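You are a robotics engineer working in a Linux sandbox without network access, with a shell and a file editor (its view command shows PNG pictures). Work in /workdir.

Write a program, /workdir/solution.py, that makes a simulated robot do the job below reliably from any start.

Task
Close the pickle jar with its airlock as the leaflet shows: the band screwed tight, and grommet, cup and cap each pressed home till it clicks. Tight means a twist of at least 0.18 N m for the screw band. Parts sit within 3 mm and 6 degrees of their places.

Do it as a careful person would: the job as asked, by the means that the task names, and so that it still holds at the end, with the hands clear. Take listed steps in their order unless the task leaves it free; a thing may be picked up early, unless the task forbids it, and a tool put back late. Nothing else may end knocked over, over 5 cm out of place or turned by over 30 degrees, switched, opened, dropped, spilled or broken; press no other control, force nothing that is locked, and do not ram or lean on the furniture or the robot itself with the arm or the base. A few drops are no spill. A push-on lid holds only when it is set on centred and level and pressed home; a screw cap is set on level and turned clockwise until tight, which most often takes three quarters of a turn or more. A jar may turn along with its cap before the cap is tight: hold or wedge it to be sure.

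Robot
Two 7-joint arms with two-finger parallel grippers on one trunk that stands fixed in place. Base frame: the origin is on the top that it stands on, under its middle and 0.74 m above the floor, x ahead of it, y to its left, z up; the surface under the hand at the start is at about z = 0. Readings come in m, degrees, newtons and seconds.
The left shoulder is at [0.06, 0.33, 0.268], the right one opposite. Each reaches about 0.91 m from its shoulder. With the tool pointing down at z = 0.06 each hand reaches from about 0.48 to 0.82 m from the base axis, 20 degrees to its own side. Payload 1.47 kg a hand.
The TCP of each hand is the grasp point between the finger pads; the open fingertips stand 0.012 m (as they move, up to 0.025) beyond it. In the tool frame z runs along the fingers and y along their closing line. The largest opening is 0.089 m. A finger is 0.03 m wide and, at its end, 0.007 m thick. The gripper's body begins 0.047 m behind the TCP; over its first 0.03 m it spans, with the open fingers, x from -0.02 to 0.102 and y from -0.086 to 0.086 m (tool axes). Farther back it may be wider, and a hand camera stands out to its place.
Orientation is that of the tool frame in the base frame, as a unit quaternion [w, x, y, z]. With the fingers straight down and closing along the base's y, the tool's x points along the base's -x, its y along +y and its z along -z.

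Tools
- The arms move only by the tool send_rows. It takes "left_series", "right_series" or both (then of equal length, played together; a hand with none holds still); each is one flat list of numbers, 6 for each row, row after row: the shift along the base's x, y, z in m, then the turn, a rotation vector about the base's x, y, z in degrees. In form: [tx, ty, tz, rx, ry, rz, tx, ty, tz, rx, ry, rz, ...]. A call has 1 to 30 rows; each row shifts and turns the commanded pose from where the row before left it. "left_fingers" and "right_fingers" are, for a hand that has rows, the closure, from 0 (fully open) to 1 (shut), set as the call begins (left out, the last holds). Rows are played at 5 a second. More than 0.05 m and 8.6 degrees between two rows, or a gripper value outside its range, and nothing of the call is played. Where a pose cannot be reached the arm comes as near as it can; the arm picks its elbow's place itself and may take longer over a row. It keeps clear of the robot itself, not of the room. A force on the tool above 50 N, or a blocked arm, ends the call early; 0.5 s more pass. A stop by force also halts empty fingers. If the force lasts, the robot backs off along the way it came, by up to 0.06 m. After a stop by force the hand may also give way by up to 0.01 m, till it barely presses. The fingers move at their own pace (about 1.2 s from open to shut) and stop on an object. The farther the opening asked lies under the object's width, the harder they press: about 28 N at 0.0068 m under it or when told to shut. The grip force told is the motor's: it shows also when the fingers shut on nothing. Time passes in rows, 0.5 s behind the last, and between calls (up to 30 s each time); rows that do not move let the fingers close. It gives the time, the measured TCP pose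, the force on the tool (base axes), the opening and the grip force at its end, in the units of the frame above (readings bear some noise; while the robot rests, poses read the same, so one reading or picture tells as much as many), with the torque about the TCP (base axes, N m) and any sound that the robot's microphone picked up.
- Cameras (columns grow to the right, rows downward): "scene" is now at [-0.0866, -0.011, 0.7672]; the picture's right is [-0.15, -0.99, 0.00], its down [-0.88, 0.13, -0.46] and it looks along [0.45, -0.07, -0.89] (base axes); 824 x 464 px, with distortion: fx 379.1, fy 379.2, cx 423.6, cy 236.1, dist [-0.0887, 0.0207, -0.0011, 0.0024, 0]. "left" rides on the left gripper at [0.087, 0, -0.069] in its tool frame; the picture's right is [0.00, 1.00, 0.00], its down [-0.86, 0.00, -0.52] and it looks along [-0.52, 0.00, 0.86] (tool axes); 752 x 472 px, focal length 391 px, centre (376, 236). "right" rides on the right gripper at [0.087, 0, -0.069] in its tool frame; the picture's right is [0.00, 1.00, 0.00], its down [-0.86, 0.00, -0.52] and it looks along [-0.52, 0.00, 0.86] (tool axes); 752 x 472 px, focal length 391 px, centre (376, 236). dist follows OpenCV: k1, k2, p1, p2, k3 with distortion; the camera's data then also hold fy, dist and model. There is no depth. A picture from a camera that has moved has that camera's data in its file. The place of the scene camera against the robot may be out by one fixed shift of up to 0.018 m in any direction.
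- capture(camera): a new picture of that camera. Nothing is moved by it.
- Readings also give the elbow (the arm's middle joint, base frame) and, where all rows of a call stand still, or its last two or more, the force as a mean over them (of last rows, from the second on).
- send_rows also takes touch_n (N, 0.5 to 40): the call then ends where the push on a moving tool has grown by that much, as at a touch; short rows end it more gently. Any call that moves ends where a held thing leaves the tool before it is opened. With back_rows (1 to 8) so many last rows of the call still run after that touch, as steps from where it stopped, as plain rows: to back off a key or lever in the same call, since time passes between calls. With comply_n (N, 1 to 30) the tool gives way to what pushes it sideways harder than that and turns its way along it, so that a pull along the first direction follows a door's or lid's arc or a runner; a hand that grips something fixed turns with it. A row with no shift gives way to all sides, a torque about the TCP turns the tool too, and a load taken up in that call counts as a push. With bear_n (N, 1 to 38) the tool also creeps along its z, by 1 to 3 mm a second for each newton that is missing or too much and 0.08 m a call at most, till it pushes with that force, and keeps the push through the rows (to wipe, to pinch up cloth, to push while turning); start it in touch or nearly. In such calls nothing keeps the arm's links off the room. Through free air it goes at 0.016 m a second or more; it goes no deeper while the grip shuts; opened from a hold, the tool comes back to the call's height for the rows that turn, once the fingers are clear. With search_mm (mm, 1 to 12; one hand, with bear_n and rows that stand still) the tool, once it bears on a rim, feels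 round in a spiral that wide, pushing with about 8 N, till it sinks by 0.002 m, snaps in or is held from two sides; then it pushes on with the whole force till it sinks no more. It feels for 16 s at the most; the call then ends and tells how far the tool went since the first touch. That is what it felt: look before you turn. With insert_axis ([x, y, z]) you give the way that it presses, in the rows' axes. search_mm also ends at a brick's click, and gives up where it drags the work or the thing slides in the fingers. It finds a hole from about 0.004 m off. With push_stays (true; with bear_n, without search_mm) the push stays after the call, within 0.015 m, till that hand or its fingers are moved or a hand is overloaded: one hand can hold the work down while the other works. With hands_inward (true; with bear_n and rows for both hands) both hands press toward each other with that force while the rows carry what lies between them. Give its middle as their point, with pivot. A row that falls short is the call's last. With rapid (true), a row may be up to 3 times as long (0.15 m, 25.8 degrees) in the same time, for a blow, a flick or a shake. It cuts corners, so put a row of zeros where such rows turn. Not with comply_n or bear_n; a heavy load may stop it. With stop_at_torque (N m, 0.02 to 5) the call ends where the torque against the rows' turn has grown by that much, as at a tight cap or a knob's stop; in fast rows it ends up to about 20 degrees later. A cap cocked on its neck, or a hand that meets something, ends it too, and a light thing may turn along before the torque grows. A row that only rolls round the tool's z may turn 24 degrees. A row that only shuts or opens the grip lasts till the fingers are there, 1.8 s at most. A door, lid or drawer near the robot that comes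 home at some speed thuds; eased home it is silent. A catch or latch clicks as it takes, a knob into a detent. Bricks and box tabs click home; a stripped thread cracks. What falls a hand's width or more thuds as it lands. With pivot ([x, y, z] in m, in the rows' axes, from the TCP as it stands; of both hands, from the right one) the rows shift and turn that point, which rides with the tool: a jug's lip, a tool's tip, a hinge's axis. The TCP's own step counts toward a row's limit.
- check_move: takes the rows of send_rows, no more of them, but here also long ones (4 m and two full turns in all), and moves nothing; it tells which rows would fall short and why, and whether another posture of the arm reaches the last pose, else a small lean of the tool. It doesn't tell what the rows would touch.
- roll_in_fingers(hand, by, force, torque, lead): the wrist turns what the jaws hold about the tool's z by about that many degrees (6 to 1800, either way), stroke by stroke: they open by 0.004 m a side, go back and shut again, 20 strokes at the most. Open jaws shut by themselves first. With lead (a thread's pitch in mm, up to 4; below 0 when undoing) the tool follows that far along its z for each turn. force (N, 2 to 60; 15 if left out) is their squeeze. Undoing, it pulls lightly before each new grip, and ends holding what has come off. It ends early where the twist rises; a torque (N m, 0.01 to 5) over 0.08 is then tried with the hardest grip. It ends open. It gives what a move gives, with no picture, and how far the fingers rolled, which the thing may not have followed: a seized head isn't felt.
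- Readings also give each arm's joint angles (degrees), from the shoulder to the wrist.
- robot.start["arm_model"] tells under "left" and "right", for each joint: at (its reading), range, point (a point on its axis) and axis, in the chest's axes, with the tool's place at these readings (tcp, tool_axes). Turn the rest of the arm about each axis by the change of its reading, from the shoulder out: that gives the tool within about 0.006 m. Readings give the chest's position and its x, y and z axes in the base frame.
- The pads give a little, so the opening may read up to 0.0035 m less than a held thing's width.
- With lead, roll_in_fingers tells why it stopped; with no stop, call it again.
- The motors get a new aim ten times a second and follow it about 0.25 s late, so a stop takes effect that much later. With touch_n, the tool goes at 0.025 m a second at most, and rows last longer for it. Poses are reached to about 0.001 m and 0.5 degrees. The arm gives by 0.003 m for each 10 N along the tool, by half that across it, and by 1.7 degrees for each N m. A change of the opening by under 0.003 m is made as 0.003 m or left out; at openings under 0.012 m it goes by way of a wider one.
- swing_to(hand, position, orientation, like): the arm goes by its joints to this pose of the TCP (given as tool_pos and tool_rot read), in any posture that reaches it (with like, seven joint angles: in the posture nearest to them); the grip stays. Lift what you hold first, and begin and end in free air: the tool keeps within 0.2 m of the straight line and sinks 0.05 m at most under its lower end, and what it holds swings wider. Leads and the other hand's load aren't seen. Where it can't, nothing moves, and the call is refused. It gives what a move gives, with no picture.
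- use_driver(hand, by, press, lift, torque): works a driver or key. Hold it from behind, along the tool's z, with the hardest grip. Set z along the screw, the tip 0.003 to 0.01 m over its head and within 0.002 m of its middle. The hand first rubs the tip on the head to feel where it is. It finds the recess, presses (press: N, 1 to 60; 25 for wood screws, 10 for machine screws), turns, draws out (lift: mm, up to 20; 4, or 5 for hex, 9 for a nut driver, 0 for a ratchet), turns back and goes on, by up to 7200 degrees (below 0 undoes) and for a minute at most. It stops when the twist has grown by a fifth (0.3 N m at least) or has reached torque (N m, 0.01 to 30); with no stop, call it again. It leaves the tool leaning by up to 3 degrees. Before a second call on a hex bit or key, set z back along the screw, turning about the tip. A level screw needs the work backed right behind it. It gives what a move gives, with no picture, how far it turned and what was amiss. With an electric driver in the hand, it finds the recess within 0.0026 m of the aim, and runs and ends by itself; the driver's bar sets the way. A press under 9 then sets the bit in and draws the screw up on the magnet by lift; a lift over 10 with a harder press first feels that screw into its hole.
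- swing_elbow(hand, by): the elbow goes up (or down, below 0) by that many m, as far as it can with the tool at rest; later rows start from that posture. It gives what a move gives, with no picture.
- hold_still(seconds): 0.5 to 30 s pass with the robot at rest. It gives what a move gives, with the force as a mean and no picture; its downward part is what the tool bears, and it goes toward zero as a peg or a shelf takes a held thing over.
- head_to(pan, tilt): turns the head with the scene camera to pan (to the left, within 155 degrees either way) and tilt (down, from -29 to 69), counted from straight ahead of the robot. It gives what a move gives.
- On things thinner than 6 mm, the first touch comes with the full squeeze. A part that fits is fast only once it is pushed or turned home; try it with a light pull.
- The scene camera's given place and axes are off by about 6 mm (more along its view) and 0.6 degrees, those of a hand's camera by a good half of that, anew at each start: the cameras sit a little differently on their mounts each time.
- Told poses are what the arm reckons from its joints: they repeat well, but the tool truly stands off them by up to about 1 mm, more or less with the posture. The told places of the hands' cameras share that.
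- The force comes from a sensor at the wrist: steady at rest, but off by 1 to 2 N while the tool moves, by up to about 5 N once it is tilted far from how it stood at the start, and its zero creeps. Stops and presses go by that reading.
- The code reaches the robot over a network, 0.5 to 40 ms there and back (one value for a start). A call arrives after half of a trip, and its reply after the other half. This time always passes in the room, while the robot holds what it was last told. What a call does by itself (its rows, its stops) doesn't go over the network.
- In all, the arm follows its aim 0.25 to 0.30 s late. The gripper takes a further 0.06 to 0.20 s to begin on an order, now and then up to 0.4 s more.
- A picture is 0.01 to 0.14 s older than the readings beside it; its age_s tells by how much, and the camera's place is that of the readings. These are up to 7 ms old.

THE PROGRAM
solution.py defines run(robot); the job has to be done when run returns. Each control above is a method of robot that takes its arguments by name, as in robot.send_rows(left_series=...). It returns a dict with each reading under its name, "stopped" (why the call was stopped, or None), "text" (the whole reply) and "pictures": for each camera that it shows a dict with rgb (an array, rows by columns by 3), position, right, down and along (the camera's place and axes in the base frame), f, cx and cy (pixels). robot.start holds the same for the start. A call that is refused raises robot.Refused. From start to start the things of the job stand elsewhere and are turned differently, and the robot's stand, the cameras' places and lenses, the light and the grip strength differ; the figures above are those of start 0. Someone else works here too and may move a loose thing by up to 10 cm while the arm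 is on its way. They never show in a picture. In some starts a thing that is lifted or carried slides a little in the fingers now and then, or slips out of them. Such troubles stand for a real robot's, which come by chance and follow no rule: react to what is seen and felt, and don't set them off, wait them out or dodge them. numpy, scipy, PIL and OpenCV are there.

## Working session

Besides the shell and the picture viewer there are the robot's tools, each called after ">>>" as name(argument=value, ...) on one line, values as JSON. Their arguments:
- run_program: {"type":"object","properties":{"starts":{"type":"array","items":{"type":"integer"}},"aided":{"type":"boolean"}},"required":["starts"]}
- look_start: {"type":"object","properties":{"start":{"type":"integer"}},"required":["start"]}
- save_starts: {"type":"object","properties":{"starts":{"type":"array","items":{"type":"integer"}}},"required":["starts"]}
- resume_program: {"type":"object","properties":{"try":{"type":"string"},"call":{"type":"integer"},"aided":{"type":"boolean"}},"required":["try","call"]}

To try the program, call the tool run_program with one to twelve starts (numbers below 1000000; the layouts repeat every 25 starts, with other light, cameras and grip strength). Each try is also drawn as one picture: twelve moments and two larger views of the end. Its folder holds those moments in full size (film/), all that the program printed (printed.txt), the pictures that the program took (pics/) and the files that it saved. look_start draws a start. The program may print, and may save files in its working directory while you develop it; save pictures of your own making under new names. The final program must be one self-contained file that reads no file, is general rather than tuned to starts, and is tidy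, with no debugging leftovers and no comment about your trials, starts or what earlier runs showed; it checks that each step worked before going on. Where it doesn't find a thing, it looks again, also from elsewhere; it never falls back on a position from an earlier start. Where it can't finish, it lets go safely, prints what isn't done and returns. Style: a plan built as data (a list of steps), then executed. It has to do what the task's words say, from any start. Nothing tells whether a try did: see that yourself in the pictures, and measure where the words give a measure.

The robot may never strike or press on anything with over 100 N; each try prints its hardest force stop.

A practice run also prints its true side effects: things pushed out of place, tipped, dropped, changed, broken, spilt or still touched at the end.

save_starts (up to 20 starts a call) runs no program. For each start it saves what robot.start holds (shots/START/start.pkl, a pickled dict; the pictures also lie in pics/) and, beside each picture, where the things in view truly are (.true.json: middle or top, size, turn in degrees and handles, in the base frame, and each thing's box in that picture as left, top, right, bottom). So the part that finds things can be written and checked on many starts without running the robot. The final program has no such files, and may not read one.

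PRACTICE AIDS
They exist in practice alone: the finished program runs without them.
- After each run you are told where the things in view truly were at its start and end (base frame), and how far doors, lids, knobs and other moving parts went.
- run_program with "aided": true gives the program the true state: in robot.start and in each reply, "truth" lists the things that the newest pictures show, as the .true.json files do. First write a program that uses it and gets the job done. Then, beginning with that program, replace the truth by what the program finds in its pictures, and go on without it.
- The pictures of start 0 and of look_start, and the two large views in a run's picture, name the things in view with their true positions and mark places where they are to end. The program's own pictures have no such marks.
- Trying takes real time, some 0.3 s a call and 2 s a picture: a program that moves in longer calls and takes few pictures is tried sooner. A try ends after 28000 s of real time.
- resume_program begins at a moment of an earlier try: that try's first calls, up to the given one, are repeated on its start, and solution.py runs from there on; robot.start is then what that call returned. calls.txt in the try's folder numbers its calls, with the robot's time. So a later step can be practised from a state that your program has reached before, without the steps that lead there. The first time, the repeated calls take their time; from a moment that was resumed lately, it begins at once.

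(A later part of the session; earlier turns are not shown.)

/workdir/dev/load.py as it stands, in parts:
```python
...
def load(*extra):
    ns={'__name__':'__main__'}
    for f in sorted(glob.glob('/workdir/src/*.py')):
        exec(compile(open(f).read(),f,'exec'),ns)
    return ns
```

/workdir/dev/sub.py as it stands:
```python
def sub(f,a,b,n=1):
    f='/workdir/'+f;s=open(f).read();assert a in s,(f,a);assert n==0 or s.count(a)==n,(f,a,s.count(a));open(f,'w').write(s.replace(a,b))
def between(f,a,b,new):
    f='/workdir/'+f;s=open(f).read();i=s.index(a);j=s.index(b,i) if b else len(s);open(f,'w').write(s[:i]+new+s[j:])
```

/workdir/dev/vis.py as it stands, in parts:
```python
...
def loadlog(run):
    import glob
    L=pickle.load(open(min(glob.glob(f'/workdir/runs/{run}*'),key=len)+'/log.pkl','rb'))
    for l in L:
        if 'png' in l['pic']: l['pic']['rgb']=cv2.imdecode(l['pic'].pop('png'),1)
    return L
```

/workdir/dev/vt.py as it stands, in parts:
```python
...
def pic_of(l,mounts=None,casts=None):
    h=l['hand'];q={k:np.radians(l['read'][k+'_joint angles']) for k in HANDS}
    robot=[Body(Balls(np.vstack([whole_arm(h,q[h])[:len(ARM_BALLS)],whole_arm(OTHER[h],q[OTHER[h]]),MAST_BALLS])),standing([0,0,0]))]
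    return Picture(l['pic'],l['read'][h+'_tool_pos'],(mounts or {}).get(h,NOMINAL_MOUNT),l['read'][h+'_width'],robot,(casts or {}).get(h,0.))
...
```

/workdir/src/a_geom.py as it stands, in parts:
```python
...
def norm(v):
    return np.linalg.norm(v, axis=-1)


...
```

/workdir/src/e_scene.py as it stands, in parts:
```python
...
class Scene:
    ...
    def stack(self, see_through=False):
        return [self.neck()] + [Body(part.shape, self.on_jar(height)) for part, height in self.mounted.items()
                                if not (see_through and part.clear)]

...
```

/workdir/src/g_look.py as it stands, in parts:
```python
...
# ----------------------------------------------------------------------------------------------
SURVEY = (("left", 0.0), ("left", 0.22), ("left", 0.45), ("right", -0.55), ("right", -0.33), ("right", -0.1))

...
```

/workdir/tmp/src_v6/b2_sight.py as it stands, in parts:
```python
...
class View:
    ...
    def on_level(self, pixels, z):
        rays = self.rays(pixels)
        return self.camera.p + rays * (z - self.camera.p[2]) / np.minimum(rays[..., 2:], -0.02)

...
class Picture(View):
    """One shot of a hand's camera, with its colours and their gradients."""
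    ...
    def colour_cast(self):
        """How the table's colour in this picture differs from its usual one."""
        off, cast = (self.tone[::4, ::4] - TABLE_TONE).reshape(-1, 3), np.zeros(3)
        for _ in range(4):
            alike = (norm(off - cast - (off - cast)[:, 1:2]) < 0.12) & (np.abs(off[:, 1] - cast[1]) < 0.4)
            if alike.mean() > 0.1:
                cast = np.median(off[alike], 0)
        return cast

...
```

View /workdir/tmp/a.png

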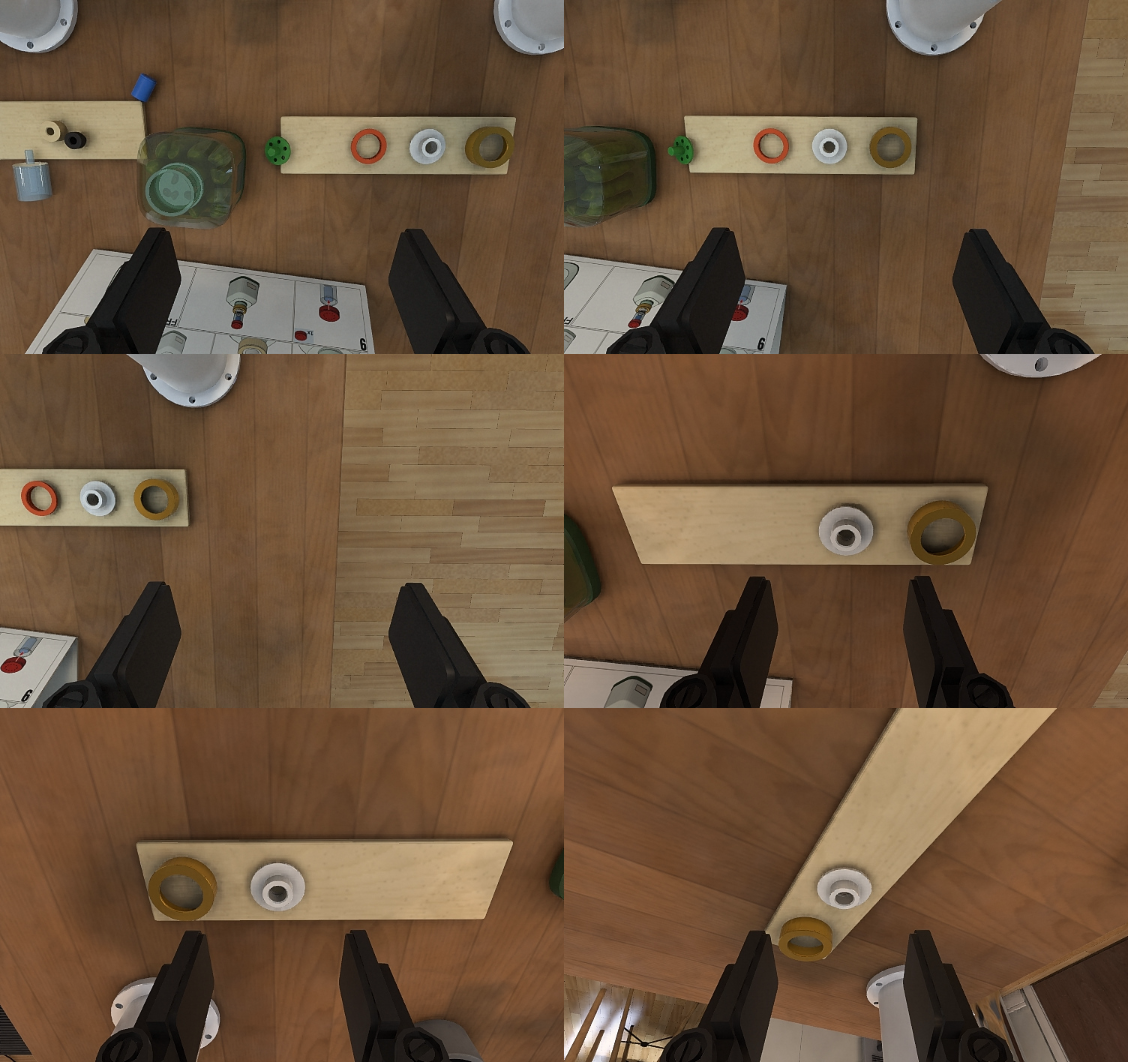

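```bash
cd /workdir/dev; cat > t31.py <<'EOF'
from rp import *
import glob
def cast2(P):
    off,cast=(P.tone[::4,::4]-TABLE_TONE).reshape(-1,3),np.zeros(3)
    for reach in (.3,.25,.2,.15,.12,.12):
        alike=(norm(off-cast-(off-cast)[:,1:2])<reach)&(np.abs(off[:,1]-cast[1])<3.3*reach)
        if alike.mean()>.1: cast=np.median(off[alike],0)
    return cast,alike.mean()
F={}
for d in sorted(glob.glob('/workdir/runs/0[34]*/log.pkl')):
    run=d.split('/')[-2]
    if run<'033': continue
    L=loadlog(run)
    F[run]=[l for l in L if l['tag']=='/survey/survey']
    for h in HANDS:
        ls=[l for l in F[run] if l['hand']==h];Ps=[pic_of(l) for l in ls]
        old=Ps[0].colour_cast();new=[cast2(P) for P in Ps]
        ch=np.array([c[[0,2]]-c[1] for c,_ in new])
        if norm(old-new[0][0])>.01 or norm(ch[0])>.1 or np.ptp(ch,axis=0).max()>.03: print(run,h,old*100,'new',new[0][0]*100,'share %.2f'%new[0][1],'chroma',(ch*100).round().tolist())
    del L
print(len(F))
EOF
OMP_NUM_THREADS=1 python3 t31.py
```

```text
033_start1 right [ 6.2 10.5 13.4] new [ 8.8 17.7 19. ] share 0.79 chroma [[-9.0, 1.0], [-3.0, 3.0], [-3.0, 4.0]]
033_start3 left [-5.4 -1.1  4.2] new [-5.4 -1.1  4.2] share 0.66 chroma [[-4.0, 5.0], [-5.0, 6.0], [-8.0, 7.0]]
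033_start4 left [ -3.7  -8.4 -10.2] new [ -3.7  -8.4 -10.2] share 0.63 chroma [[5.0, -2.0], [5.0, -2.0], [-1.0, -0.0]]
035_start10 left [-7.8 -7.1 -4.8] new [-7.8 -7.  -4.8] share 0.63 chroma [[-1.0, 2.0], [-0.0, 2.0], [-5.0, 2.0]]
035_start14 left [-19.5 -18.1 -17.3] new [-19.5 -18.  -17.2] share 0.54 chroma [[-1.0, 1.0], [-1.0, 0.0], [-6.0, 1.0]]
035_start15 right [-5.2  6.9  9.9] new [-2.2 12.9 17.1] share 0.79 chroma [[-15.0, 4.0], [-10.0, 5.0], [-10.0, 5.0]]
035_start5 left [-20.4 -21.7 -16.9] new [-20.4 -21.7 -16.9] share 0.59 chroma [[1.0, 5.0], [2.0, 5.0], [-4.0, 6.0]]
036_start14 left [-19.6 -18.1 -17.4] new [-19.6 -18.1 -17.4] share 0.54 chroma [[-2.0, 1.0], [-1.0, 0.0], [-6.0, 1.0]]
036_start20 left [-32.9 -31.9 -30.2] new [-32.9 -31.9 -30.2] share 0.58 chroma [[-1.0, 2.0], [-2.0, 2.0], [-8.0, 3.0]]
036_start24 left [-18.3  -7.1  -2.9] new [-18.3  -7.1  -2.9] share 0.63 chroma [[-11.0, 4.0], [-11.0, 3.0], [-14.0, 4.0]]
037_start1001 right [1.  4.8 3.3] new [ 5.5 14.1 11.1] share 0.76 chroma [[-9.0, -3.0], [-2.0, -1.0], [-3.0, -1.0]]
037_start1003 left [10.2 11.2 15.1] new [10.2 11.2 15.1] share 0.67 chroma [[-1.0, 4.0], [-1.0, 3.0], [-5.0, 5.0]]
037_start1004 left [-11.1  -4.    4.3] new [-11.1  -4.    4.3] share 0.63 chroma [[-7.0, 8.0], [-7.0, 8.0], [-7.0, 8.0]]
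037_start1007 left [5.1 4.3 5.9] new [5.1 4.3 5.9] share 0.56 chroma [[1.0, 2.0], [0.0, 1.0], [-5.0, 2.0]]
037_start1009 left [-26.  -25.7 -21. ] new [-25.9 -25.7 -21. ] share 0.61 chroma [[-0.0, 5.0], [-0.0, 3.0], [-4.0, 4.0]]
037_start1014 left [-6.  -6.7 -7.6] new [-6.  -6.7 -7.6] share 0.54 chroma [[1.0, -1.0], [1.0, -1.0], [-3.0, -1.0]]
037_start1018 left [0.9 2.5 5.2] new [0.9 2.5 5.2] share 0.61 chroma [[-2.0, 3.0], [-2.0, 2.0], [-6.0, 3.0]]
037_start1020 left [-3.8 -0.5 -0.3] new [-3.8 -0.5 -0.3] share 0.60 chroma [[-3.0, 0.0], [-3.0, -0.0], [-6.0, 1.0]]
037_start1022 left [ 4.1 -0.4 -0.8] new [ 4.1 -0.4 -0.7] share 0.65 chroma [[5.0, -0.0], [4.0, -1.0], [1.0, 1.0]]
038_start1001 right [1.1 5.  3.5] new [ 6.  14.5 11.4] share 0.76 chroma [[-9.0, -3.0], [-2.0, -1.0], [-3.0, -1.0]]
038_start1004 left [-11.3  -4.2   4.1] new [-11.3  -4.2   4.1] share 0.63 chroma [[-7.0, 8.0], [-7.0, 8.0], [-8.0, 8.0]]
038_start1006 left [ -8.7 -11.4 -12.4] new [ -8.7 -11.4 -12.4] share 0.61 chroma [[3.0, -1.0], [3.0, -2.0], [-1.0, -1.0]]
038_start1007 left [5.2 4.3 5.9] new [5.2 4.3 5.9] share 0.56 chroma [[1.0, 2.0], [0.0, 1.0], [-5.0, 2.0]]
038_start1009 left [-26.  -25.7 -21. ] new [-25.9 -25.7 -21. ] share 0.61 chroma [[-0.0, 5.0], [-0.0, 3.0], [-4.0, 4.0]]
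038_start1014 left [-5.9 -6.6 -7.6] new [-5.9 -6.6 -7.6] share 0.54 chroma [[1.0, -1.0], [1.0, -1.0], [-3.0, -1.0]]
038_start1015 right [31.9 30.4 26.2] new [35.6 34.7 31.5] share 0.79 chroma [[1.0, -3.0], [6.0, -3.0], [6.0, -2.0]]
038_start1018 left [-7.3 -5.8 -3.3] new [-7.3 -5.8 -3.3] share 0.61 chroma [[-2.0, 2.0], [-2.0, 2.0], [-6.0, 3.0]]
038_start1020 left [-3.8 -0.5 -0.3] new [-3.8 -0.5 -0.3] share 0.60 chroma [[-3.0, 0.0], [-3.0, -0.0], [-6.0, 2.0]]
038_start1021 left [-17.7  -7.2  -0.6] new [-17.7  -7.1  -0.6] share 0.61 chroma [[-11.0, 7.0], [-10.0, 6.0], [-11.0, 7.0]]
038_start1021 right [-14.1  -5.5  -0.4] new [-14.1  -5.4  -0.4] share 0.69 chroma [[-9.0, 5.0], [-9.0, 7.0], [-9.0, 7.0]]
038_start1022 left [4.7 0.3 0.1] new [4.7 0.3 0.1] share 0.65 chroma [[4.0, -0.0], [4.0, -1.0], [1.0, 1.0]]
040_start1002 left [-20.9 -16.4 -12. ] new [-20.9 -16.4 -12. ] share 0.62 chroma [[-5.0, 4.0], [-4.0, 3.0], [-9.0, 5.0]]
040_start1005 left [ -7.7 -10.7 -11.5] new [ -7.7 -10.7 -11.5] share 0.59 chroma [[3.0, -1.0], [4.0, -2.0], [-1.0, 0.0]]
040_start1018 left [-7.3 -5.8 -3.3] new [-7.3 -5.7 -3.3] share 0.61 chroma [[-2.0, 2.0], [-2.0, 2.0], [-6.0, 3.0]]
041_start2003 left [ -0.8  -5.8 -10.4] new [ -0.8  -5.8 -10.4] share 0.67 chroma [[5.0, -5.0], [5.0, -5.0], [1.0, -3.0]]
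041_start2006 left [-8.4 -1.1  5. ] new [-8.4 -1.1  5. ] share 0.63 chroma [[-7.0, 6.0], [-7.0, 6.0], [-10.0, 8.0]]
041_start2007 left [-15.3 -18.5 -19.4] new [-15.3 -18.5 -19.4] share 0.57 chroma [[3.0, -1.0], [3.0, -1.0], [-2.0, 1.0]]
041_start2012 left [ 0.6 -3.  -3.5] new [ 0.6 -3.  -3.5] share 0.62 chroma [[4.0, -1.0], [3.0, -1.0], [-1.0, -0.0]]
041_start2015 right [4.6 7.  7. ] new [ 7.5 11.6 11.8] share 0.79 chroma [[-4.0, 0.0], [3.0, -0.0], [3.0, 1.0]]
041_start2018 right [ 4.1 12.4 19.8] new [ 4.1 12.4 19.9] share 0.65 chroma [[-8.0, 7.0], [-8.0, 8.0], [-9.0, 9.0]]
041_start2021 left [0. 0. 0.] new [-26.4 -17.4  -7. ] share 0.60 chroma [[-9.0, 10.0], [-9.0, 10.0], [-10.0, 11.0]]
66
```

```bash
cd /workdir; python3 - <<'EOF'
import sys;sys.path.insert(0,'dev')
from sub import *
between('src/b2_sight.py','        for _ in range(4):\n            alike','        return cast','''        for reach in (0.45, 0.3, 0.2, 0.15, 0.12, 0.12):
            alike = (norm(off - cast - (off - cast)[:, 1:2]) < reach) & (np.abs(off[:, 1] - cast[1]) < 3.3 * reach)
            if alike.any():
                cast = np.median(off[alike], 0)
''')
sub('src/g_look.py','("right", -0.55), ("right", -0.33), ("right", -0.1))','("right", -0.1), ("right", -0.33), ("right", -0.55))')
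EOF
du -sh runs shots tmp; df -h . | tail -1
```

```text
6.9G	runs
129M	shots
24M	tmp
/dev/vda        252G  8.5G   73G  11% /
```

>>> save_starts(starts=[3000,3001,3002,3003,3004,3005,3006,3007,3008,3009,3010,3011,3012,3013,3014,3015,3016,3017,3018,3019])

```text
shots/3000: start.pkl, pics/000_scene.true.json, pics/000_right.true.json, pics/000_left.true.json
shots/3001: start.pkl, pics/000_scene.true.json, pics/000_right.true.json, pics/000_left.true.json
shots/3002: start.pkl, pics/000_scene.true.json, pics/000_right.true.json, pics/000_left.true.json
shots/3003: start.pkl, pics/000_scene.true.json, pics/000_right.true.json, pics/000_left.true.json
shots/3004: start.pkl, pics/000_scene.true.json, pics/000_right.true.json, pics/000_left.true.json
shots/3005: start.pkl, pics/000_scene.true.json, pics/000_right.true.json, pics/000_left.true.json
shots/3006: start.pkl, pics/000_scene.true.json, pics/000_right.true.json, pics/000_left.true.json
shots/3007: start.pkl, pics/000_scene.true.json, pics/000_right.true.json, pics/000_left.true.json
shots/3008: start.pkl, pics/000_scene.true.json, pics/000_right.true.json, pics/000_left.true.json
shots/3009: start.pkl, pics/000_scene.true.json, pics/000_right.true.json, pics/000_left.true.json
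shots/3010: start.pkl, pics/000_scene.true.json, pics/000_right.true.json, pics/000_left.true.json
shots/3011: start.pkl, pics/000_scene.true.json, pics/000_right.true.json, pics/000_left.true.json
shots/3012: start.pkl, pics/000_scene.true.json, pics/000_right.true.json, pics/000_left.true.json
shots/3013: start.pkl, pics/000_scene.true.json, pics/000_right.true.json, pics/000_left.true.json
shots/3014: start.pkl, pics/000_scene.true.json, pics/000_right.true.json, pics/000_left.true.json
shots/3015: start.pkl, pics/000_scene.true.json, pics/000_right.true.json, pics/000_left.true.json
shots/3016: start.pkl, pics/000_scene.true.json, pics/000_right.true.json, pics/000_left.true.json
shots/3017: start.pkl, pics/000_scene.true.json, pics/000_right.true.json, pics/000_left.true.json
shots/3018: start.pkl, pics/000_scene.true.json, pics/000_right.true.json, pics/000_left.true.json
shots/3019: start.pkl, pics/000_scene.true.json, pics/000_right.true.json, pics/000_left.true.json
```

>>> save_starts(starts=[3020,3021,3022,3023,3024,3025,3026,3027,3028,3029,3030,3031,3032,3033,3034,3035,3036,3037,3038,3039])

```text
shots/3020: start.pkl, pics/000_scene.true.json, pics/000_right.true.json, pics/000_left.true.json
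shots/3021: start.pkl, pics/000_scene.true.json, pics/000_right.true.json, pics/000_left.true.json
shots/3022: start.pkl, pics/000_scene.true.json, pics/000_right.true.json, pics/000_left.true.json
shots/3023: start.pkl, pics/000_scene.true.json, pics/000_right.true.json, pics/000_left.true.json
shots/3024: start.pkl, pics/000_scene.true.json, pics/000_right.true.json, pics/000_left.true.json
shots/3025: start.pkl, pics/000_scene.true.json, pics/000_right.true.json, pics/000_left.true.json
shots/3026: start.pkl, pics/000_scene.true.json, pics/000_right.true.json, pics/000_left.true.json
shots/3027: start.pkl, pics/000_scene.true.json, pics/000_right.true.json, pics/000_left.true.json
shots/3028: start.pkl, pics/000_scene.true.json, pics/000_right.true.json, pics/000_left.true.json
shots/3029: start.pkl, pics/000_scene.true.json, pics/000_right.true.json, pics/000_left.true.json
shots/3030: start.pkl, pics/000_scene.true.json, pics/000_right.true.json, pics/000_left.true.json
shots/3031: start.pkl, pics/000_scene.true.json, pics/000_right.true.json, pics/000_left.true.json
shots/3032: start.pkl, pics/000_scene.true.json, pics/000_right.true.json, pics/000_left.true.json
shots/3033: start.pkl, pics/000_scene.true.json, pics/000_right.true.json, pics/000_left.true.json
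shots/3034: start.pkl, pics/000_scene.true.json, pics/000_right.true.json, pics/000_left.true.json
shots/3035: start.pkl, pics/000_scene.true.json, pics/000_right.true.json, pics/000_left.true.json
shots/3036: start.pkl, pics/000_scene.true.json, pics/000_right.true.json, pics/000_left.true.json
shots/3037: start.pkl, pics/000_scene.true.json, pics/000_right.true.json, pics/000_left.true.json
shots/3038: start.pkl, pics/000_scene.true.json, pics/000_right.true.json, pics/000_left.true.json
shots/3039: start.pkl, pics/000_scene.true.json, pics/000_right.true.json, pics/000_left.true.json
```

>>> save_starts(starts=[3040,3041,3042,3043,3044,3045,3046,3047,3048,3049,3050,3051,3052,3053,3054,3055,3056,3057,3058,3059])

```text
shots/3040: start.pkl, pics/000_scene.true.json, pics/000_right.true.json, pics/000_left.true.json
shots/3041: start.pkl, pics/000_scene.true.json, pics/000_right.true.json, pics/000_left.true.json
shots/3042: start.pkl, pics/000_scene.true.json, pics/000_right.true.json, pics/000_left.true.json
shots/3043: start.pkl, pics/000_scene.true.json, pics/000_right.true.json, pics/000_left.true.json
shots/3044: start.pkl, pics/000_scene.true.json, pics/000_right.true.json, pics/000_left.true.json
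shots/3045: start.pkl, pics/000_scene.true.json, pics/000_right.true.json, pics/000_left.true.json
shots/3046: start.pkl, pics/000_scene.true.json, pics/000_right.true.json, pics/000_left.true.json
shots/3047: start.pkl, pics/000_scene.true.json, pics/000_right.true.json, pics/000_left.true.json
shots/3048: start.pkl, pics/000_scene.true.json, pics/000_right.true.json, pics/000_left.true.json
shots/3049: start.pkl, pics/000_scene.true.json, pics/000_right.true.json, pics/000_left.true.json
shots/3050: start.pkl, pics/000_scene.true.json, pics/000_right.true.json, pics/000_left.true.json
shots/3051: start.pkl, pics/000_scene.true.json, pics/000_right.true.json, pics/000_left.true.json
shots/3052: start.pkl, pics/000_scene.true.json, pics/000_right.true.json, pics/000_left.true.json
shots/3053: start.pkl, pics/000_scene.true.json, pics/000_right.true.json, pics/000_left.true.json
shots/3054: start.pkl, pics/000_scene.true.json, pics/000_right.true.json, pics/000_left.true.json
shots/3055: start.pkl, pics/000_scene.true.json, pics/000_right.true.json, pics/000_left.true.json
shots/3056: start.pkl, pics/000_scene.true.json, pics/000_right.true.json, pics/000_left.true.json
shots/3057: start.pkl, pics/000_scene.true.json, pics/000_right.true.json, pics/000_left.true.json
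shots/3058: start.pkl, pics/000_scene.true.json, pics/000_right.true.json, pics/000_left.true.json
shots/3059: start.pkl, pics/000_scene.true.json, pics/000_right.true.json, pics/000_left.true.json
```

>>> save_starts(starts=[3060,3061,3062,3063,3064,3065,3066,3067,3068,3069,3070,3071,3072,3073,3074,3075,3076,3077,3078,3079])

```text
shots/3060: start.pkl, pics/000_scene.true.json, pics/000_right.true.json, pics/000_left.true.json
shots/3061: start.pkl, pics/000_scene.true.json, pics/000_right.true.json, pics/000_left.true.json
shots/3062: start.pkl, pics/000_scene.true.json, pics/000_right.true.json, pics/000_left.true.json
shots/3063: start.pkl, pics/000_scene.true.json, pics/000_right.true.json, pics/000_left.true.json
shots/3064: start.pkl, pics/000_scene.true.json, pics/000_right.true.json, pics/000_left.true.json
shots/3065: start.pkl, pics/000_scene.true.json, pics/000_right.true.json, pics/000_left.true.json
shots/3066: start.pkl, pics/000_scene.true.json, pics/000_right.true.json, pics/000_left.true.json
shots/3067: start.pkl, pics/000_scene.true.json, pics/000_right.true.json, pics/000_left.true.json
shots/3068: start.pkl, pics/000_scene.true.json, pics/000_right.true.json, pics/000_left.true.json
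shots/3069: start.pkl, pics/000_scene.true.json, pics/000_right.true.json, pics/000_left.true.json
shots/3070: start.pkl, pics/000_scene.true.json, pics/000_right.true.json, pics/000_left.true.json
shots/3071: start.pkl, pics/000_scene.true.json, pics/000_right.true.json, pics/000_left.true.json
shots/3072: start.pkl, pics/000_scene.true.json, pics/000_right.true.json, pics/000_left.true.json
shots/3073: start.pkl, pics/000_scene.true.json, pics/000_right.true.json, pics/000_left.true.json
shots/3074: start.pkl, pics/000_scene.true.json, pics/000_right.true.json, pics/000_left.true.json
shots/3075: start.pkl, pics/000_scene.true.json, pics/000_right.true.json, pics/000_left.true.json
shots/3076: start.pkl, pics/000_scene.true.json, pics/000_right.true.json, pics/000_left.true.json
shots/3077: start.pkl, pics/000_scene.true.json, pics/000_right.true.json, pics/000_left.true.json
shots/3078: start.pkl, pics/000_scene.true.json, pics/000_right.true.json, pics/000_left.true.json
shots/3079: start.pkl, pics/000_scene.true.json, pics/000_right.true.json, pics/000_left.true.json
```

>>> save_starts(starts=[3080,3081,3082,3083,3084,3085,3086,3087,3088,3089,3090,3091,3092,3093,3094,3095,3096,3097,3098,3099])

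```text
shots/3080: start.pkl, pics/000_scene.true.json, pics/000_right.true.json, pics/000_left.true.json
shots/3081: start.pkl, pics/000_scene.true.json, pics/000_right.true.json, pics/000_left.true.json
shots/3082: start.pkl, pics/000_scene.true.json, pics/000_right.true.json, pics/000_left.true.json
shots/3083: start.pkl, pics/000_scene.true.json, pics/000_right.true.json, pics/000_left.true.json
shots/3084: start.pkl, pics/000_scene.true.json, pics/000_right.true.json, pics/000_left.true.json
shots/3085: start.pkl, pics/000_scene.true.json, pics/000_right.true.json, pics/000_left.true.json
shots/3086: start.pkl, pics/000_scene.true.json, pics/000_right.true.json, pics/000_left.true.json
shots/3087: start.pkl, pics/000_scene.true.json, pics/000_right.true.json, pics/000_left.true.json
shots/3088: start.pkl, pics/000_scene.true.json, pics/000_right.true.json, pics/000_left.true.json
shots/3089: start.pkl, pics/000_scene.true.json, pics/000_right.true.json, pics/000_left.true.json
shots/3090: start.pkl, pics/000_scene.true.json, pics/000_right.true.json, pics/000_left.true.json
shots/3091: start.pkl, pics/000_scene.true.json, pics/000_right.true.json, pics/000_left.true.json
shots/3092: start.pkl, pics/000_scene.true.json, pics/000_right.true.json, pics/000_left.true.json
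shots/3093: start.pkl, pics/000_scene.true.json, pics/000_right.true.json, pics/000_left.true.json
shots/3094: start.pkl, pics/000_scene.true.json, pics/000_right.true.json, pics/000_left.true.json
shots/3095: start.pkl, pics/000_scene.true.json, pics/000_right.true.json, pics/000_left.true.json
shots/3096: start.pkl, pics/000_scene.true.json, pics/000_right.true.json, pics/000_left.true.json
shots/3097: start.pkl, pics/000_scene.true.json, pics/000_right.true.json, pics/000_left.true.json
shots/3098: start.pkl, pics/000_scene.true.json, pics/000_right.true.json, pics/000_left.true.json
shots/3099: start.pkl, pics/000_scene.true.json, pics/000_right.true.json, pics/000_left.true.json
```

```bash
cd /workdir/dev; cat > t32.py <<'EOF'
from rp import *
rows=[]
for n in range(3000,3100):
    s=pickle.load(open(f'/workdir/shots/{n}/start.pkl','rb'))
    for h in HANDS:
        shot=s['pictures'][h];P=Picture(shot,s[h+'_tool_pos'],NOMINAL_MOUNT,OPEN)
        px=np.stack(np.meshgrid(np.arange(0,752,4),np.arange(0,472,4)),-1);W=P.on_level(px,0)
        ins=(np.abs(W[...,1])<.42)&(W[...,0]>0)&(W[...,0]<.42)
        if ins.sum()<500: continue
        full=P.colour_cast()
        off=(P.tone[::4,::4]-TABLE_TONE)[ins];c=np.zeros(3)
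        for reach in (.45,.3,.2,.15,.12,.12):
            a=(norm(off-c-(off-c)[:,1:2])<reach)&(np.abs(off[:,1]-c[1])<3.3*reach);c=np.median(off[a],0) if a.any() else c
        g=np.float32(shot['rgb']);hp=(g-cv2.GaussianBlur(g,(0,0),1.0))
        chroma_noise=np.median(np.abs(hp[...,0]-hp[...,2])[::4,::4][ins][a])
        lg=np.log(g.mean(2)+10);gm=np.hypot(cv2.Sobel(lg,5,1,0),cv2.Sobel(lg,5,0,1));lb=cv2.GaussianBlur(lg,(0,0),1.5);gb=np.hypot(cv2.Sobel(lb,5,1,0),cv2.Sobel(lb,5,0,1))
        e=gb[300:]>np.percentile(gb[300:],99.3);sharp=np.median(gm[300:][e]/gb[300:][e])
        rows.append((n,h=='left',c[1],c[0]-c[1],c[2]-c[1],chroma_noise/np.exp(c[1]),sharp,a.mean(),(g>=254).any(2).mean()))
R=np.array(rows);np.set_printoptions(precision=2)
for k,name in list(enumerate('n left bright warm blue noise sharp share clip'.split()))[2:]:
    o=np.argsort(R[:,k]);print(name,np.percentile(R[:,k],[0,5,50,95,100]),'low',[(int(R[i,0]),'RL'[int(R[i,1])]) for i in o[:3]],'high',[(int(R[i,0]),'RL'[int(R[i,1])]) for i in o[::-1][:3]])
print(len(R))
EOF
OMP_NUM_THREADS=1 python3 t32.py
```

```text
bright [-0.36 -0.29 -0.1   0.07  0.73] low [(3000, 'L'), (3045, 'L'), (3094, 'R')] high [(3039, 'L'), (3069, 'R'), (3082, 'R')]
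warm [-0.25 -0.07 -0.01  0.03  0.09] low [(3039, 'L'), (3074, 'R'), (3015, 'L')] high [(3054, 'L'), (3025, 'R'), (3083, 'L')]
blue [-0.09 -0.04  0.01  0.08  0.26] low [(3054, 'L'), (3047, 'R'), (3090, 'L')] high [(3039, 'L'), (3020, 'L'), (3074, 'R')]
noise [0.27 0.38 0.53 0.87 1.11] low [(3039, 'L'), (3085, 'L'), (3062, 'L')] high [(3071, 'L'), (3050, 'L'), (3021, 'L')]
sharp [1.56 1.63 2.02 2.47 2.68] low [(3028, 'L'), (3020, 'R'), (3067, 'R')] high [(3089, 'L'), (3056, 'L'), (3033, 'L')]
share [0.4  0.53 0.79 0.98 1.  ] low [(3045, 'R'), (3085, 'R'), (3083, 'R')] high [(3042, 'L'), (3006, 'L'), (3086, 'L')]
clip [0.   0.   0.   0.   0.04] low [(3000, 'L'), (3000, 'R'), (3003, 'L')] high [(3067, 'R'), (3058, 'R'), (3069, 'R')]
197
```

>>> run_program(starts=[3000,3045,3039,3069,3074,3054,3020,3071,3028,3067,3058,2021], aided=true)

```text
start 3000: the program ran to its end; ended at 745 s after 441 calls; force stops 0; side effects: none; picture: runs/047_start3000/film.png
truly, at the start (base frame, m): pickle jar middle [0.244, -0.091, 0.07], turned -93.0 degrees; pickle guard middle [0.195, 0.051, 0.021], turned -165.0 degrees; rubber seal middle [0.224, 0.114, 0.014], turned -84.0 degrees; airlock lid middle [0.216, 0.193, 0.019], turned -84.0 degrees; screw band middle [0.208, 0.275, 0.019], turned -84.0 degrees; rubber grommet middle [0.175, -0.224, 0.019], turned -173.0 degrees; airlock cup middle [0.263, -0.328, 0.019], turned -28.0 degrees; vented cap middle [0.264, -0.434, 0.007], turned 2.0 degrees; airlock leaflet middle [0.494, -0.074, 0.133], turned -104.0 degrees; water filter funnel middle [0.88, 0.04, 0.339], turned 0.0 degrees; filter jug middle [0.854, 0.04, 0.235], turned 0.0 degrees
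truly, at the end (base frame, m): pickle jar middle [0.244, -0.091, 0.07], turned -94.0 degrees; airlock lid middle [0.244, -0.092, 0.148], turned -122.0 degrees; floating bell middle [0.244, -0.092, 0.194], turned -29.0 degrees; screw band middle [0.244, -0.091, 0.139], turned 68.0 degrees; airlock cup middle [0.244, -0.092, 0.18], turned 13.0 degrees; vented cap middle [0.244, -0.092, 0.211], turned 88.0 degrees
truly, parts that move: vacuum jar lid turns from 0 (shut) to 100 (open) degrees: 0 at the start, 0 to 0 on the way, 0 at the end
[441] The jar is closed with its airlock.

start 3045: the program ran to its end; ended at 949 s after 533 calls; force stops 0; side effects: none; picture: runs/047_start3045/film.png
truly, at the start (base frame, m): pickle jar middle [0.276, -0.212, 0.07], turned -98.0 degrees; pickle guard middle [0.207, -0.086, 0.021], turned -133.0 degrees; rubber seal middle [0.281, -0.042, 0.014], turned 180.0 degrees; airlock lid middle [0.239, 0.094, 0.019], turned -89.0 degrees; floating bell middle [0.232, -0.49, 0.026], turned -90.0 degrees; screw band middle [0.237, 0.176, 0.019], turned -89.0 degrees; rubber grommet middle [0.267, -0.338, 0.019], turned -91.0 degrees; airlock cup middle [0.316, -0.394, 0.019], turned 123.0 degrees; vented cap middle [0.265, -0.616, 0.013], turned -176.0 degrees; airlock leaflet middle [0.494, -0.102, 0.133], turned -91.0 degrees; airlock board middle [0.232, -0.455, 0.012], turned -90.0 degrees; lid board middle [0.24, 0.054, 0.005], turned -89.0 degrees
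truly, at the end (base frame, m): pickle jar middle [0.276, -0.212, 0.07], turned -98.0 degrees; pickle guard middle [0.277, -0.212, 0.127], turned -170.0 degrees; airlock lid middle [0.277, -0.213, 0.148], turned -128.0 degrees; screw band middle [0.276, -0.212, 0.139], turned 51.0 degrees; rubber grommet middle [0.277, -0.213, 0.158], turned -44.0 degrees; airlock cup middle [0.277, -0.213, 0.18], turned 7.0 degrees; vented cap middle [0.277, -0.213, 0.211], turned -99.0 degrees
[90] set the seal on: the fingers missed the seal
[103] set the seal on: the fingers missed the seal
[146] set the seal on: the seal is not seen on its seat
[533] The jar is closed with its airlock.

start 3039: the program ran to its end; ended at 748 s after 439 calls; force stops 0; side effects: none; picture: runs/047_start3039/film.png
truly, at the start (base frame, m): pickle jar middle [0.238, -0.165, 0.07], turned 89.0 degrees; pickle guard middle [0.146, -0.04, 0.017], turned 147.0 degrees; rubber seal middle [0.194, 0.077, 0.014], turned -88.0 degrees; airlock lid middle [0.192, 0.157, 0.019], turned -88.0 degrees; screw band middle [0.189, 0.239, 0.019], turned -88.0 degrees; rubber grommet middle [0.3, -0.312, 0.01], turned -49.0 degrees; airlock cup middle [0.267, -0.336, 0.019], turned -22.0 degrees; airlock leaflet middle [0.473, -0.061, 0.133], turned -105.0 degrees; airlock board middle [0.182, -0.405, 0.012], turned -90.0 degrees; filter jug middle [0.854, -0.01, 0.235], turned 0.0 degrees
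truly, at the end (base frame, m): pickle jar middle [0.238, -0.165, 0.07], turned 89.0 degrees; rubber seal middle [0.239, -0.165, 0.139], turned -121.0 degrees; airlock lid middle [0.238, -0.165, 0.148], turned -119.0 degrees; screw band middle [0.238, -0.165, 0.139], turned 71.0 degrees; airlock cup middle [0.238, -0.165, 0.18], turned -138.0 degrees; vented cap middle [0.238, -0.165, 0.211], turned 8.0 degrees
[438] The jar is closed with its airlock.

start 3069: the program ran to its end; ended at 722 s after 419 calls; force stops 0; side effects: none; picture: runs/047_start3069/film.png
truly, at the start (base frame, m): pickle jar middle [0.284, -0.137, 0.07], turned -76.0 degrees; pickle guard middle [0.15, -0.013, 0.021], turned -115.0 degrees; rubber seal middle [0.232, 0.007, 0.011], turned 140.0 degrees; airlock lid middle [0.182, 0.145, 0.019], turned -90.0 degrees; floating bell middle [0.182, -0.44, 0.026], turned -90.0 degrees; screw band middle [0.182, 0.227, 0.019], turned -90.0 degrees; rubber grommet middle [0.23, -0.28, 0.01], turned -24.0 degrees; airlock cup middle [0.26, -0.348, 0.019], turned 132.0 degrees; vented cap middle [0.25, -0.547, 0.007], turned -148.0 degrees; airlock leaflet middle [0.482, -0.214, 0.133], turned -90.0 degrees; airlock board middle [0.182, -0.405, 0.012], turned -90.0 degrees; lid board middle [0.182, 0.105, 0.005], turned -90.0 degrees
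truly, at the end (base frame, m): pickle jar middle [0.284, -0.137, 0.07], turned -76.0 degrees; airlock lid middle [0.284, -0.136, 0.148], turned -136.0 degrees; floating bell middle [0.283, -0.136, 0.194], turned 105.0 degrees; screw band middle [0.284, -0.137, 0.139], turned 55.0 degrees; rubber grommet middle [0.284, -0.136, 0.158], turned -5.0 degrees; airlock cup middle [0.284, -0.136, 0.18], turned 15.0 degrees; vented cap middle [0.284, -0.136, 0.211], turned -73.0 degrees
truly, parts that move: vacuum pump knob slides from 0 (shut) to 30 (open) mm: -0 at the start, -0 to -0 on the way, -0 at the end; vacuum jar lid turns from 0 (shut) to 100 (open) degrees: 0 at the start, 0 to 0 on the way, 0 at the end
[100] set the lid on: the fingers missed the lid
[418] The jar is closed with its airlock.

start 3074: the program ran to its end; ended at 654 s after 394 calls; force stops 0; side effects: none; picture: runs/047_start3074/film.png
truly, at the start (base frame, m): pickle jar middle [0.205, -0.217, 0.07], turned -94.0 degrees; pickle guard middle [0.197, -0.105, 0.021], turned 126.0 degrees; rubber seal middle [0.224, 0.017, 0.014], turned -85.0 degrees; airlock lid middle [0.216, 0.097, 0.019], turned -85.0 degrees; floating bell middle [0.234, -0.483, 0.016], turned 139.0 degrees; screw band middle [0.208, 0.179, 0.019], turned -85.0 degrees; rubber grommet middle [0.179, -0.37, 0.019], turned 159.0 degrees; airlock cup middle [0.263, -0.373, 0.019], turned -52.0 degrees; vented cap middle [0.248, -0.578, 0.007], turned 165.0 degrees; airlock leaflet middle [0.509, -0.267, 0.133], turned -75.0 degrees; lid board middle [0.22, 0.057, 0.005], turned -85.0 degrees; filter jug middle [0.854, -0.06, 0.235], turned 0.0 degrees
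truly, at the end (base frame, m): pickle jar middle [0.255, -0.234, 0.07], turned -95.0 degrees; airlock lid middle [0.255, -0.233, 0.148], turned -124.0 degrees; screw band middle [0.255, -0.234, 0.139], turned 51.0 degrees; airlock cup middle [0.255, -0.233, 0.18], turned -83.0 degrees; vented cap middle [0.255, -0.233, 0.211], turned -112.0 degrees
[394] The jar is closed with its airlock.

start 3054: the program ran to its end; ended at 742 s after 444 calls; force stops 0; side effects: none; picture: runs/047_start3054/film.png
truly, at the start (base frame, m): pickle jar middle [0.272, -0.146, 0.07], turned 172.0 degrees; pickle guard middle [0.193, -0.02, 0.019], turned 72.0 degrees; rubber seal middle [0.278, 0.016, 0.014], turned 94.0 degrees; airlock lid middle [0.247, 0.16, 0.019], turned -93.0 degrees; screw band middle [0.251, 0.242, 0.019], turned -93.0 degrees; rubber grommet middle [0.342, -0.321, 0.009], turned 173.0 degrees; airlock cup middle [0.311, -0.407, 0.019], turned -122.0 degrees; vented cap middle [0.3, -0.557, 0.007], turned 113.0 degrees; airlock leaflet middle [0.547, -0.079, 0.133], turned -89.0 degrees; airlock board middle [0.232, -0.405, 0.012], turned -90.0 degrees; lid board middle [0.245, 0.12, 0.005], turned -93.0 degrees
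truly, at the end (base frame, m): pickle jar middle [0.273, -0.146, 0.07], turned 172.0 degrees; airlock lid middle [0.273, -0.146, 0.148], turned -135.0 degrees; screw band middle [0.273, -0.146, 0.139], turned 55.0 degrees; airlock cup middle [0.273, -0.146, 0.18], turned -38.0 degrees; vented cap middle [0.273, -0.146, 0.211], turned 89.0 degrees
[443] The jar is closed with its airlock.

start 3020: the program ran to its end; ended at 686 s after 402 calls; force stops 0; side effects: none; picture: runs/047_start3020/film.png
truly, at the start (base frame, m): pickle jar middle [0.276, -0.212, 0.07], turned -98.0 degrees; pickle guard middle [0.207, -0.086, 0.021], turned -133.0 degrees; rubber seal middle [0.281, -0.042, 0.014], turned 180.0 degrees; airlock lid middle [0.239, 0.094, 0.019], turned -89.0 degrees; screw band middle [0.237, 0.176, 0.019], turned -89.0 degrees; rubber grommet middle [0.267, -0.338, 0.019], turned -91.0 degrees; airlock cup middle [0.316, -0.394, 0.019], turned 123.0 degrees; vented cap middle [0.265, -0.616, 0.013], turned -176.0 degrees; airlock leaflet middle [0.494, -0.102, 0.133], turned -91.0 degrees; airlock board middle [0.232, -0.455, 0.012], turned -90.0 degrees; lid board middle [0.24, 0.054, 0.005], turned -89.0 degrees
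truly, at the end (base frame, m): pickle jar middle [0.276, -0.212, 0.07], turned -98.0 degrees; airlock lid middle [0.276, -0.212, 0.148], turned -127.0 degrees; screw band middle [0.276, -0.212, 0.139], turned 34.0 degrees; airlock cup middle [0.276, -0.212, 0.18], turned 0.0 degrees; vented cap middle [0.276, -0.212, 0.211], turned -101.0 degrees
[402] The jar is closed with its airlock.

start 3071: the program ran to its end; ended at 775 s after 442 calls; force stops 0; side effects: none; picture: runs/047_start3071/film.png
truly, at the start (base frame, m): pickle jar middle [0.277, -0.112, 0.07], turned 85.0 degrees; pickle guard middle [0.251, -0.013, 0.018], turned 169.0 degrees; rubber seal middle [0.243, 0.115, 0.014], turned -90.0 degrees; airlock lid middle [0.243, 0.195, 0.019], turned -90.0 degrees; floating bell middle [0.167, -0.187, 0.01], turned 58.0 degrees; screw band middle [0.243, 0.277, 0.019], turned -90.0 degrees; rubber grommet middle [0.237, -0.281, 0.019], turned 113.0 degrees; airlock cup middle [0.284, -0.35, 0.019], turned 178.0 degrees; airlock leaflet middle [0.527, -0.094, 0.133], turned -98.0 degrees; airlock board middle [0.225, -0.352, 0.012], turned -90.0 degrees; lid board middle [0.243, 0.155, 0.005], turned -90.0 degrees
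truly, at the end (base frame, m): pickle jar middle [0.277, -0.112, 0.07], turned 85.0 degrees; pickle guard middle [0.278, -0.112, 0.127], turned 179.0 degrees; airlock lid middle [0.277, -0.111, 0.148], turned -111.0 degrees; floating bell middle [0.279, -0.112, 0.194], turned 151.0 degrees; screw band middle [0.277, -0.112, 0.139], turned 54.0 degrees; rubber grommet middle [0.277, -0.111, 0.158], turned 123.0 degrees; airlock cup middle [0.277, -0.111, 0.18], turned 85.0 degrees; vented cap middle [0.277, -0.111, 0.211], turned 112.0 degrees
[227] set the grommet on: the fingers met something beside the grommet
[442] The jar is closed with its airlock.

start 3028: the program ran to its end; ended at 757 s after 447 calls; force stops 0; side effects: none; picture: runs/047_start3028/film.png
truly, at the start (base frame, m): pickle jar middle [0.325, -0.195, 0.07], turned 156.0 degrees; pickle guard middle [0.206, -0.102, 0.021], turned 8.0 degrees; rubber seal middle [0.232, 0.015, 0.014], turned -90.0 degrees; airlock lid middle [0.232, 0.095, 0.019], turned -90.0 degrees; floating bell middle [0.242, -0.481, 0.026], turned -90.0 degrees; screw band middle [0.232, 0.177, 0.019], turned -90.0 degrees; rubber grommet middle [0.297, -0.427, 0.009], turned -37.0 degrees; airlock cup middle [0.272, -0.353, 0.029], turned 40.0 degrees; vented cap middle [0.248, -0.609, 0.015], turned -99.0 degrees; lid board middle [0.232, 0.055, 0.005], turned -90.0 degrees; airlock leaflet middle [0.539, -0.274, 0.133], turned -96.0 degrees
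truly, at the end (base frame, m): pickle jar middle [0.325, -0.195, 0.07], turned 156.0 degrees; airlock lid middle [0.325, -0.195, 0.148], turned -142.0 degrees; screw band middle [0.325, -0.195, 0.139], turned 35.0 degrees; airlock cup middle [0.325, -0.195, 0.18], turned -129.0 degrees; vented cap middle [0.325, -0.195, 0.211], turned 100.0 degrees
[260] set the cup on: the seat of the cup is not where it was
[446] The jar is closed with its airlock.

start 3067: the program ran to its end; ended at 674 s after 401 calls; force stops 0; side effects: none; picture: runs/047_start3067/film.png
truly, at the start (base frame, m): pickle jar middle [0.302, -0.162, 0.07], turned -91.0 degrees; pickle guard middle [0.283, -0.054, 0.017], turned 73.0 degrees; rubber seal middle [0.232, 0.065, 0.014], turned -90.0 degrees; airlock lid middle [0.232, 0.145, 0.019], turned -90.0 degrees; floating bell middle [0.232, -0.44, 0.026], turned -90.0 degrees; screw band middle [0.232, 0.227, 0.019], turned -90.0 degrees; rubber grommet middle [0.286, -0.405, 0.009], turned 13.0 degrees; airlock cup middle [0.27, -0.275, 0.029], turned -137.0 degrees; vented cap middle [0.297, -0.549, 0.007], turned -165.0 degrees; airlock leaflet middle [0.558, -0.164, 0.133], turned -102.0 degrees; lid board middle [0.232, 0.105, 0.005], turned -90.0 degrees
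truly, at the end (base frame, m): pickle jar middle [0.237, -0.157, 0.07], turned -91.0 degrees; rubber seal middle [0.237, -0.156, 0.139], turned -107.0 degrees; airlock lid middle [0.237, -0.156, 0.148], turned -122.0 degrees; screw band middle [0.237, -0.157, 0.139], turned 69.0 degrees; airlock cup middle [0.237, -0.156, 0.18], turned -2.0 degrees; vented cap middle [0.237, -0.156, 0.211], turned -78.0 degrees
[401] The jar is closed with its airlock.

start 3058: the program ran to its end; ended at 633 s after 382 calls; force stops 0; side effects: none; picture: runs/047_start3058/film.png
truly, at the start (base frame, m): pickle jar middle [0.294, -0.151, 0.07], turned -89.0 degrees; pickle guard middle [0.28, -0.044, 0.021], turned -101.0 degrees; rubber seal middle [0.267, 0.068, 0.014], turned -91.0 degrees; airlock lid middle [0.268, 0.148, 0.019], turned -91.0 degrees; screw band middle [0.269, 0.23, 0.019], turned -91.0 degrees; rubber grommet middle [0.308, -0.258, 0.009], turned 127.0 degrees; airlock cup middle [0.296, -0.364, 0.019], turned -78.0 degrees; vented cap middle [0.307, -0.462, 0.007], turned 29.0 degrees; airlock leaflet middle [0.545, -0.149, 0.133], turned -77.0 degrees; lid board middle [0.267, 0.108, 0.005], turned -91.0 degrees; airlock board middle [0.232, -0.405, 0.012], turned -90.0 degrees
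truly, at the end (base frame, m): pickle jar middle [0.294, -0.151, 0.07], turned -89.0 degrees; rubber seal middle [0.294, -0.151, 0.139], turned -120.0 degrees; airlock lid middle [0.295, -0.151, 0.148], turned -127.0 degrees; screw band middle [0.294, -0.151, 0.139], turned 52.0 degrees; airlock cup middle [0.295, -0.151, 0.18], turned -28.0 degrees; vented cap middle [0.295, -0.151, 0.211], turned 87.0 degrees
[382] The jar is closed with its airlock.

start 2021: the program ran to its end; ended at 737 s after 421 calls; force stops 0; side effects: none; picture: runs/047_start2021/film.png
truly, at the start (base frame, m): pickle jar middle [0.277, -0.112, 0.07], turned 85.0 degrees; pickle guard middle [0.251, -0.013, 0.018], turned 169.0 degrees; rubber seal middle [0.243, 0.115, 0.014], turned -90.0 degrees; airlock lid middle [0.243, 0.195, 0.019], turned -90.0 degrees; floating bell middle [0.167, -0.187, 0.01], turned 58.0 degrees; screw band middle [0.243, 0.277, 0.019], turned -90.0 degrees; rubber grommet middle [0.237, -0.281, 0.019], turned 113.0 degrees; airlock cup middle [0.284, -0.35, 0.019], turned 178.0 degrees; vented cap middle [0.246, -0.504, 0.017], turned 27.0 degrees; airlock leaflet middle [0.527, -0.094, 0.133], turned -98.0 degrees; airlock board middle [0.225, -0.352, 0.012], turned -90.0 degrees; lid board middle [0.243, 0.155, 0.005], turned -90.0 degrees
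truly, at the end (base frame, m): pickle jar middle [0.277, -0.112, 0.07], turned 85.0 degrees; pickle guard middle [0.278, -0.112, 0.127], turned 151.0 degrees; airlock lid middle [0.277, -0.111, 0.148], turned -126.0 degrees; screw band middle [0.277, -0.112, 0.139], turned 65.0 degrees; rubber grommet middle [0.277, -0.111, 0.158], turned 121.0 degrees; airlock cup middle [0.277, -0.111, 0.18], turned 41.0 degrees; vented cap middle [0.277, -0.111, 0.211], turned 111.0 degrees
[421] The jar is closed with its airlock.
```

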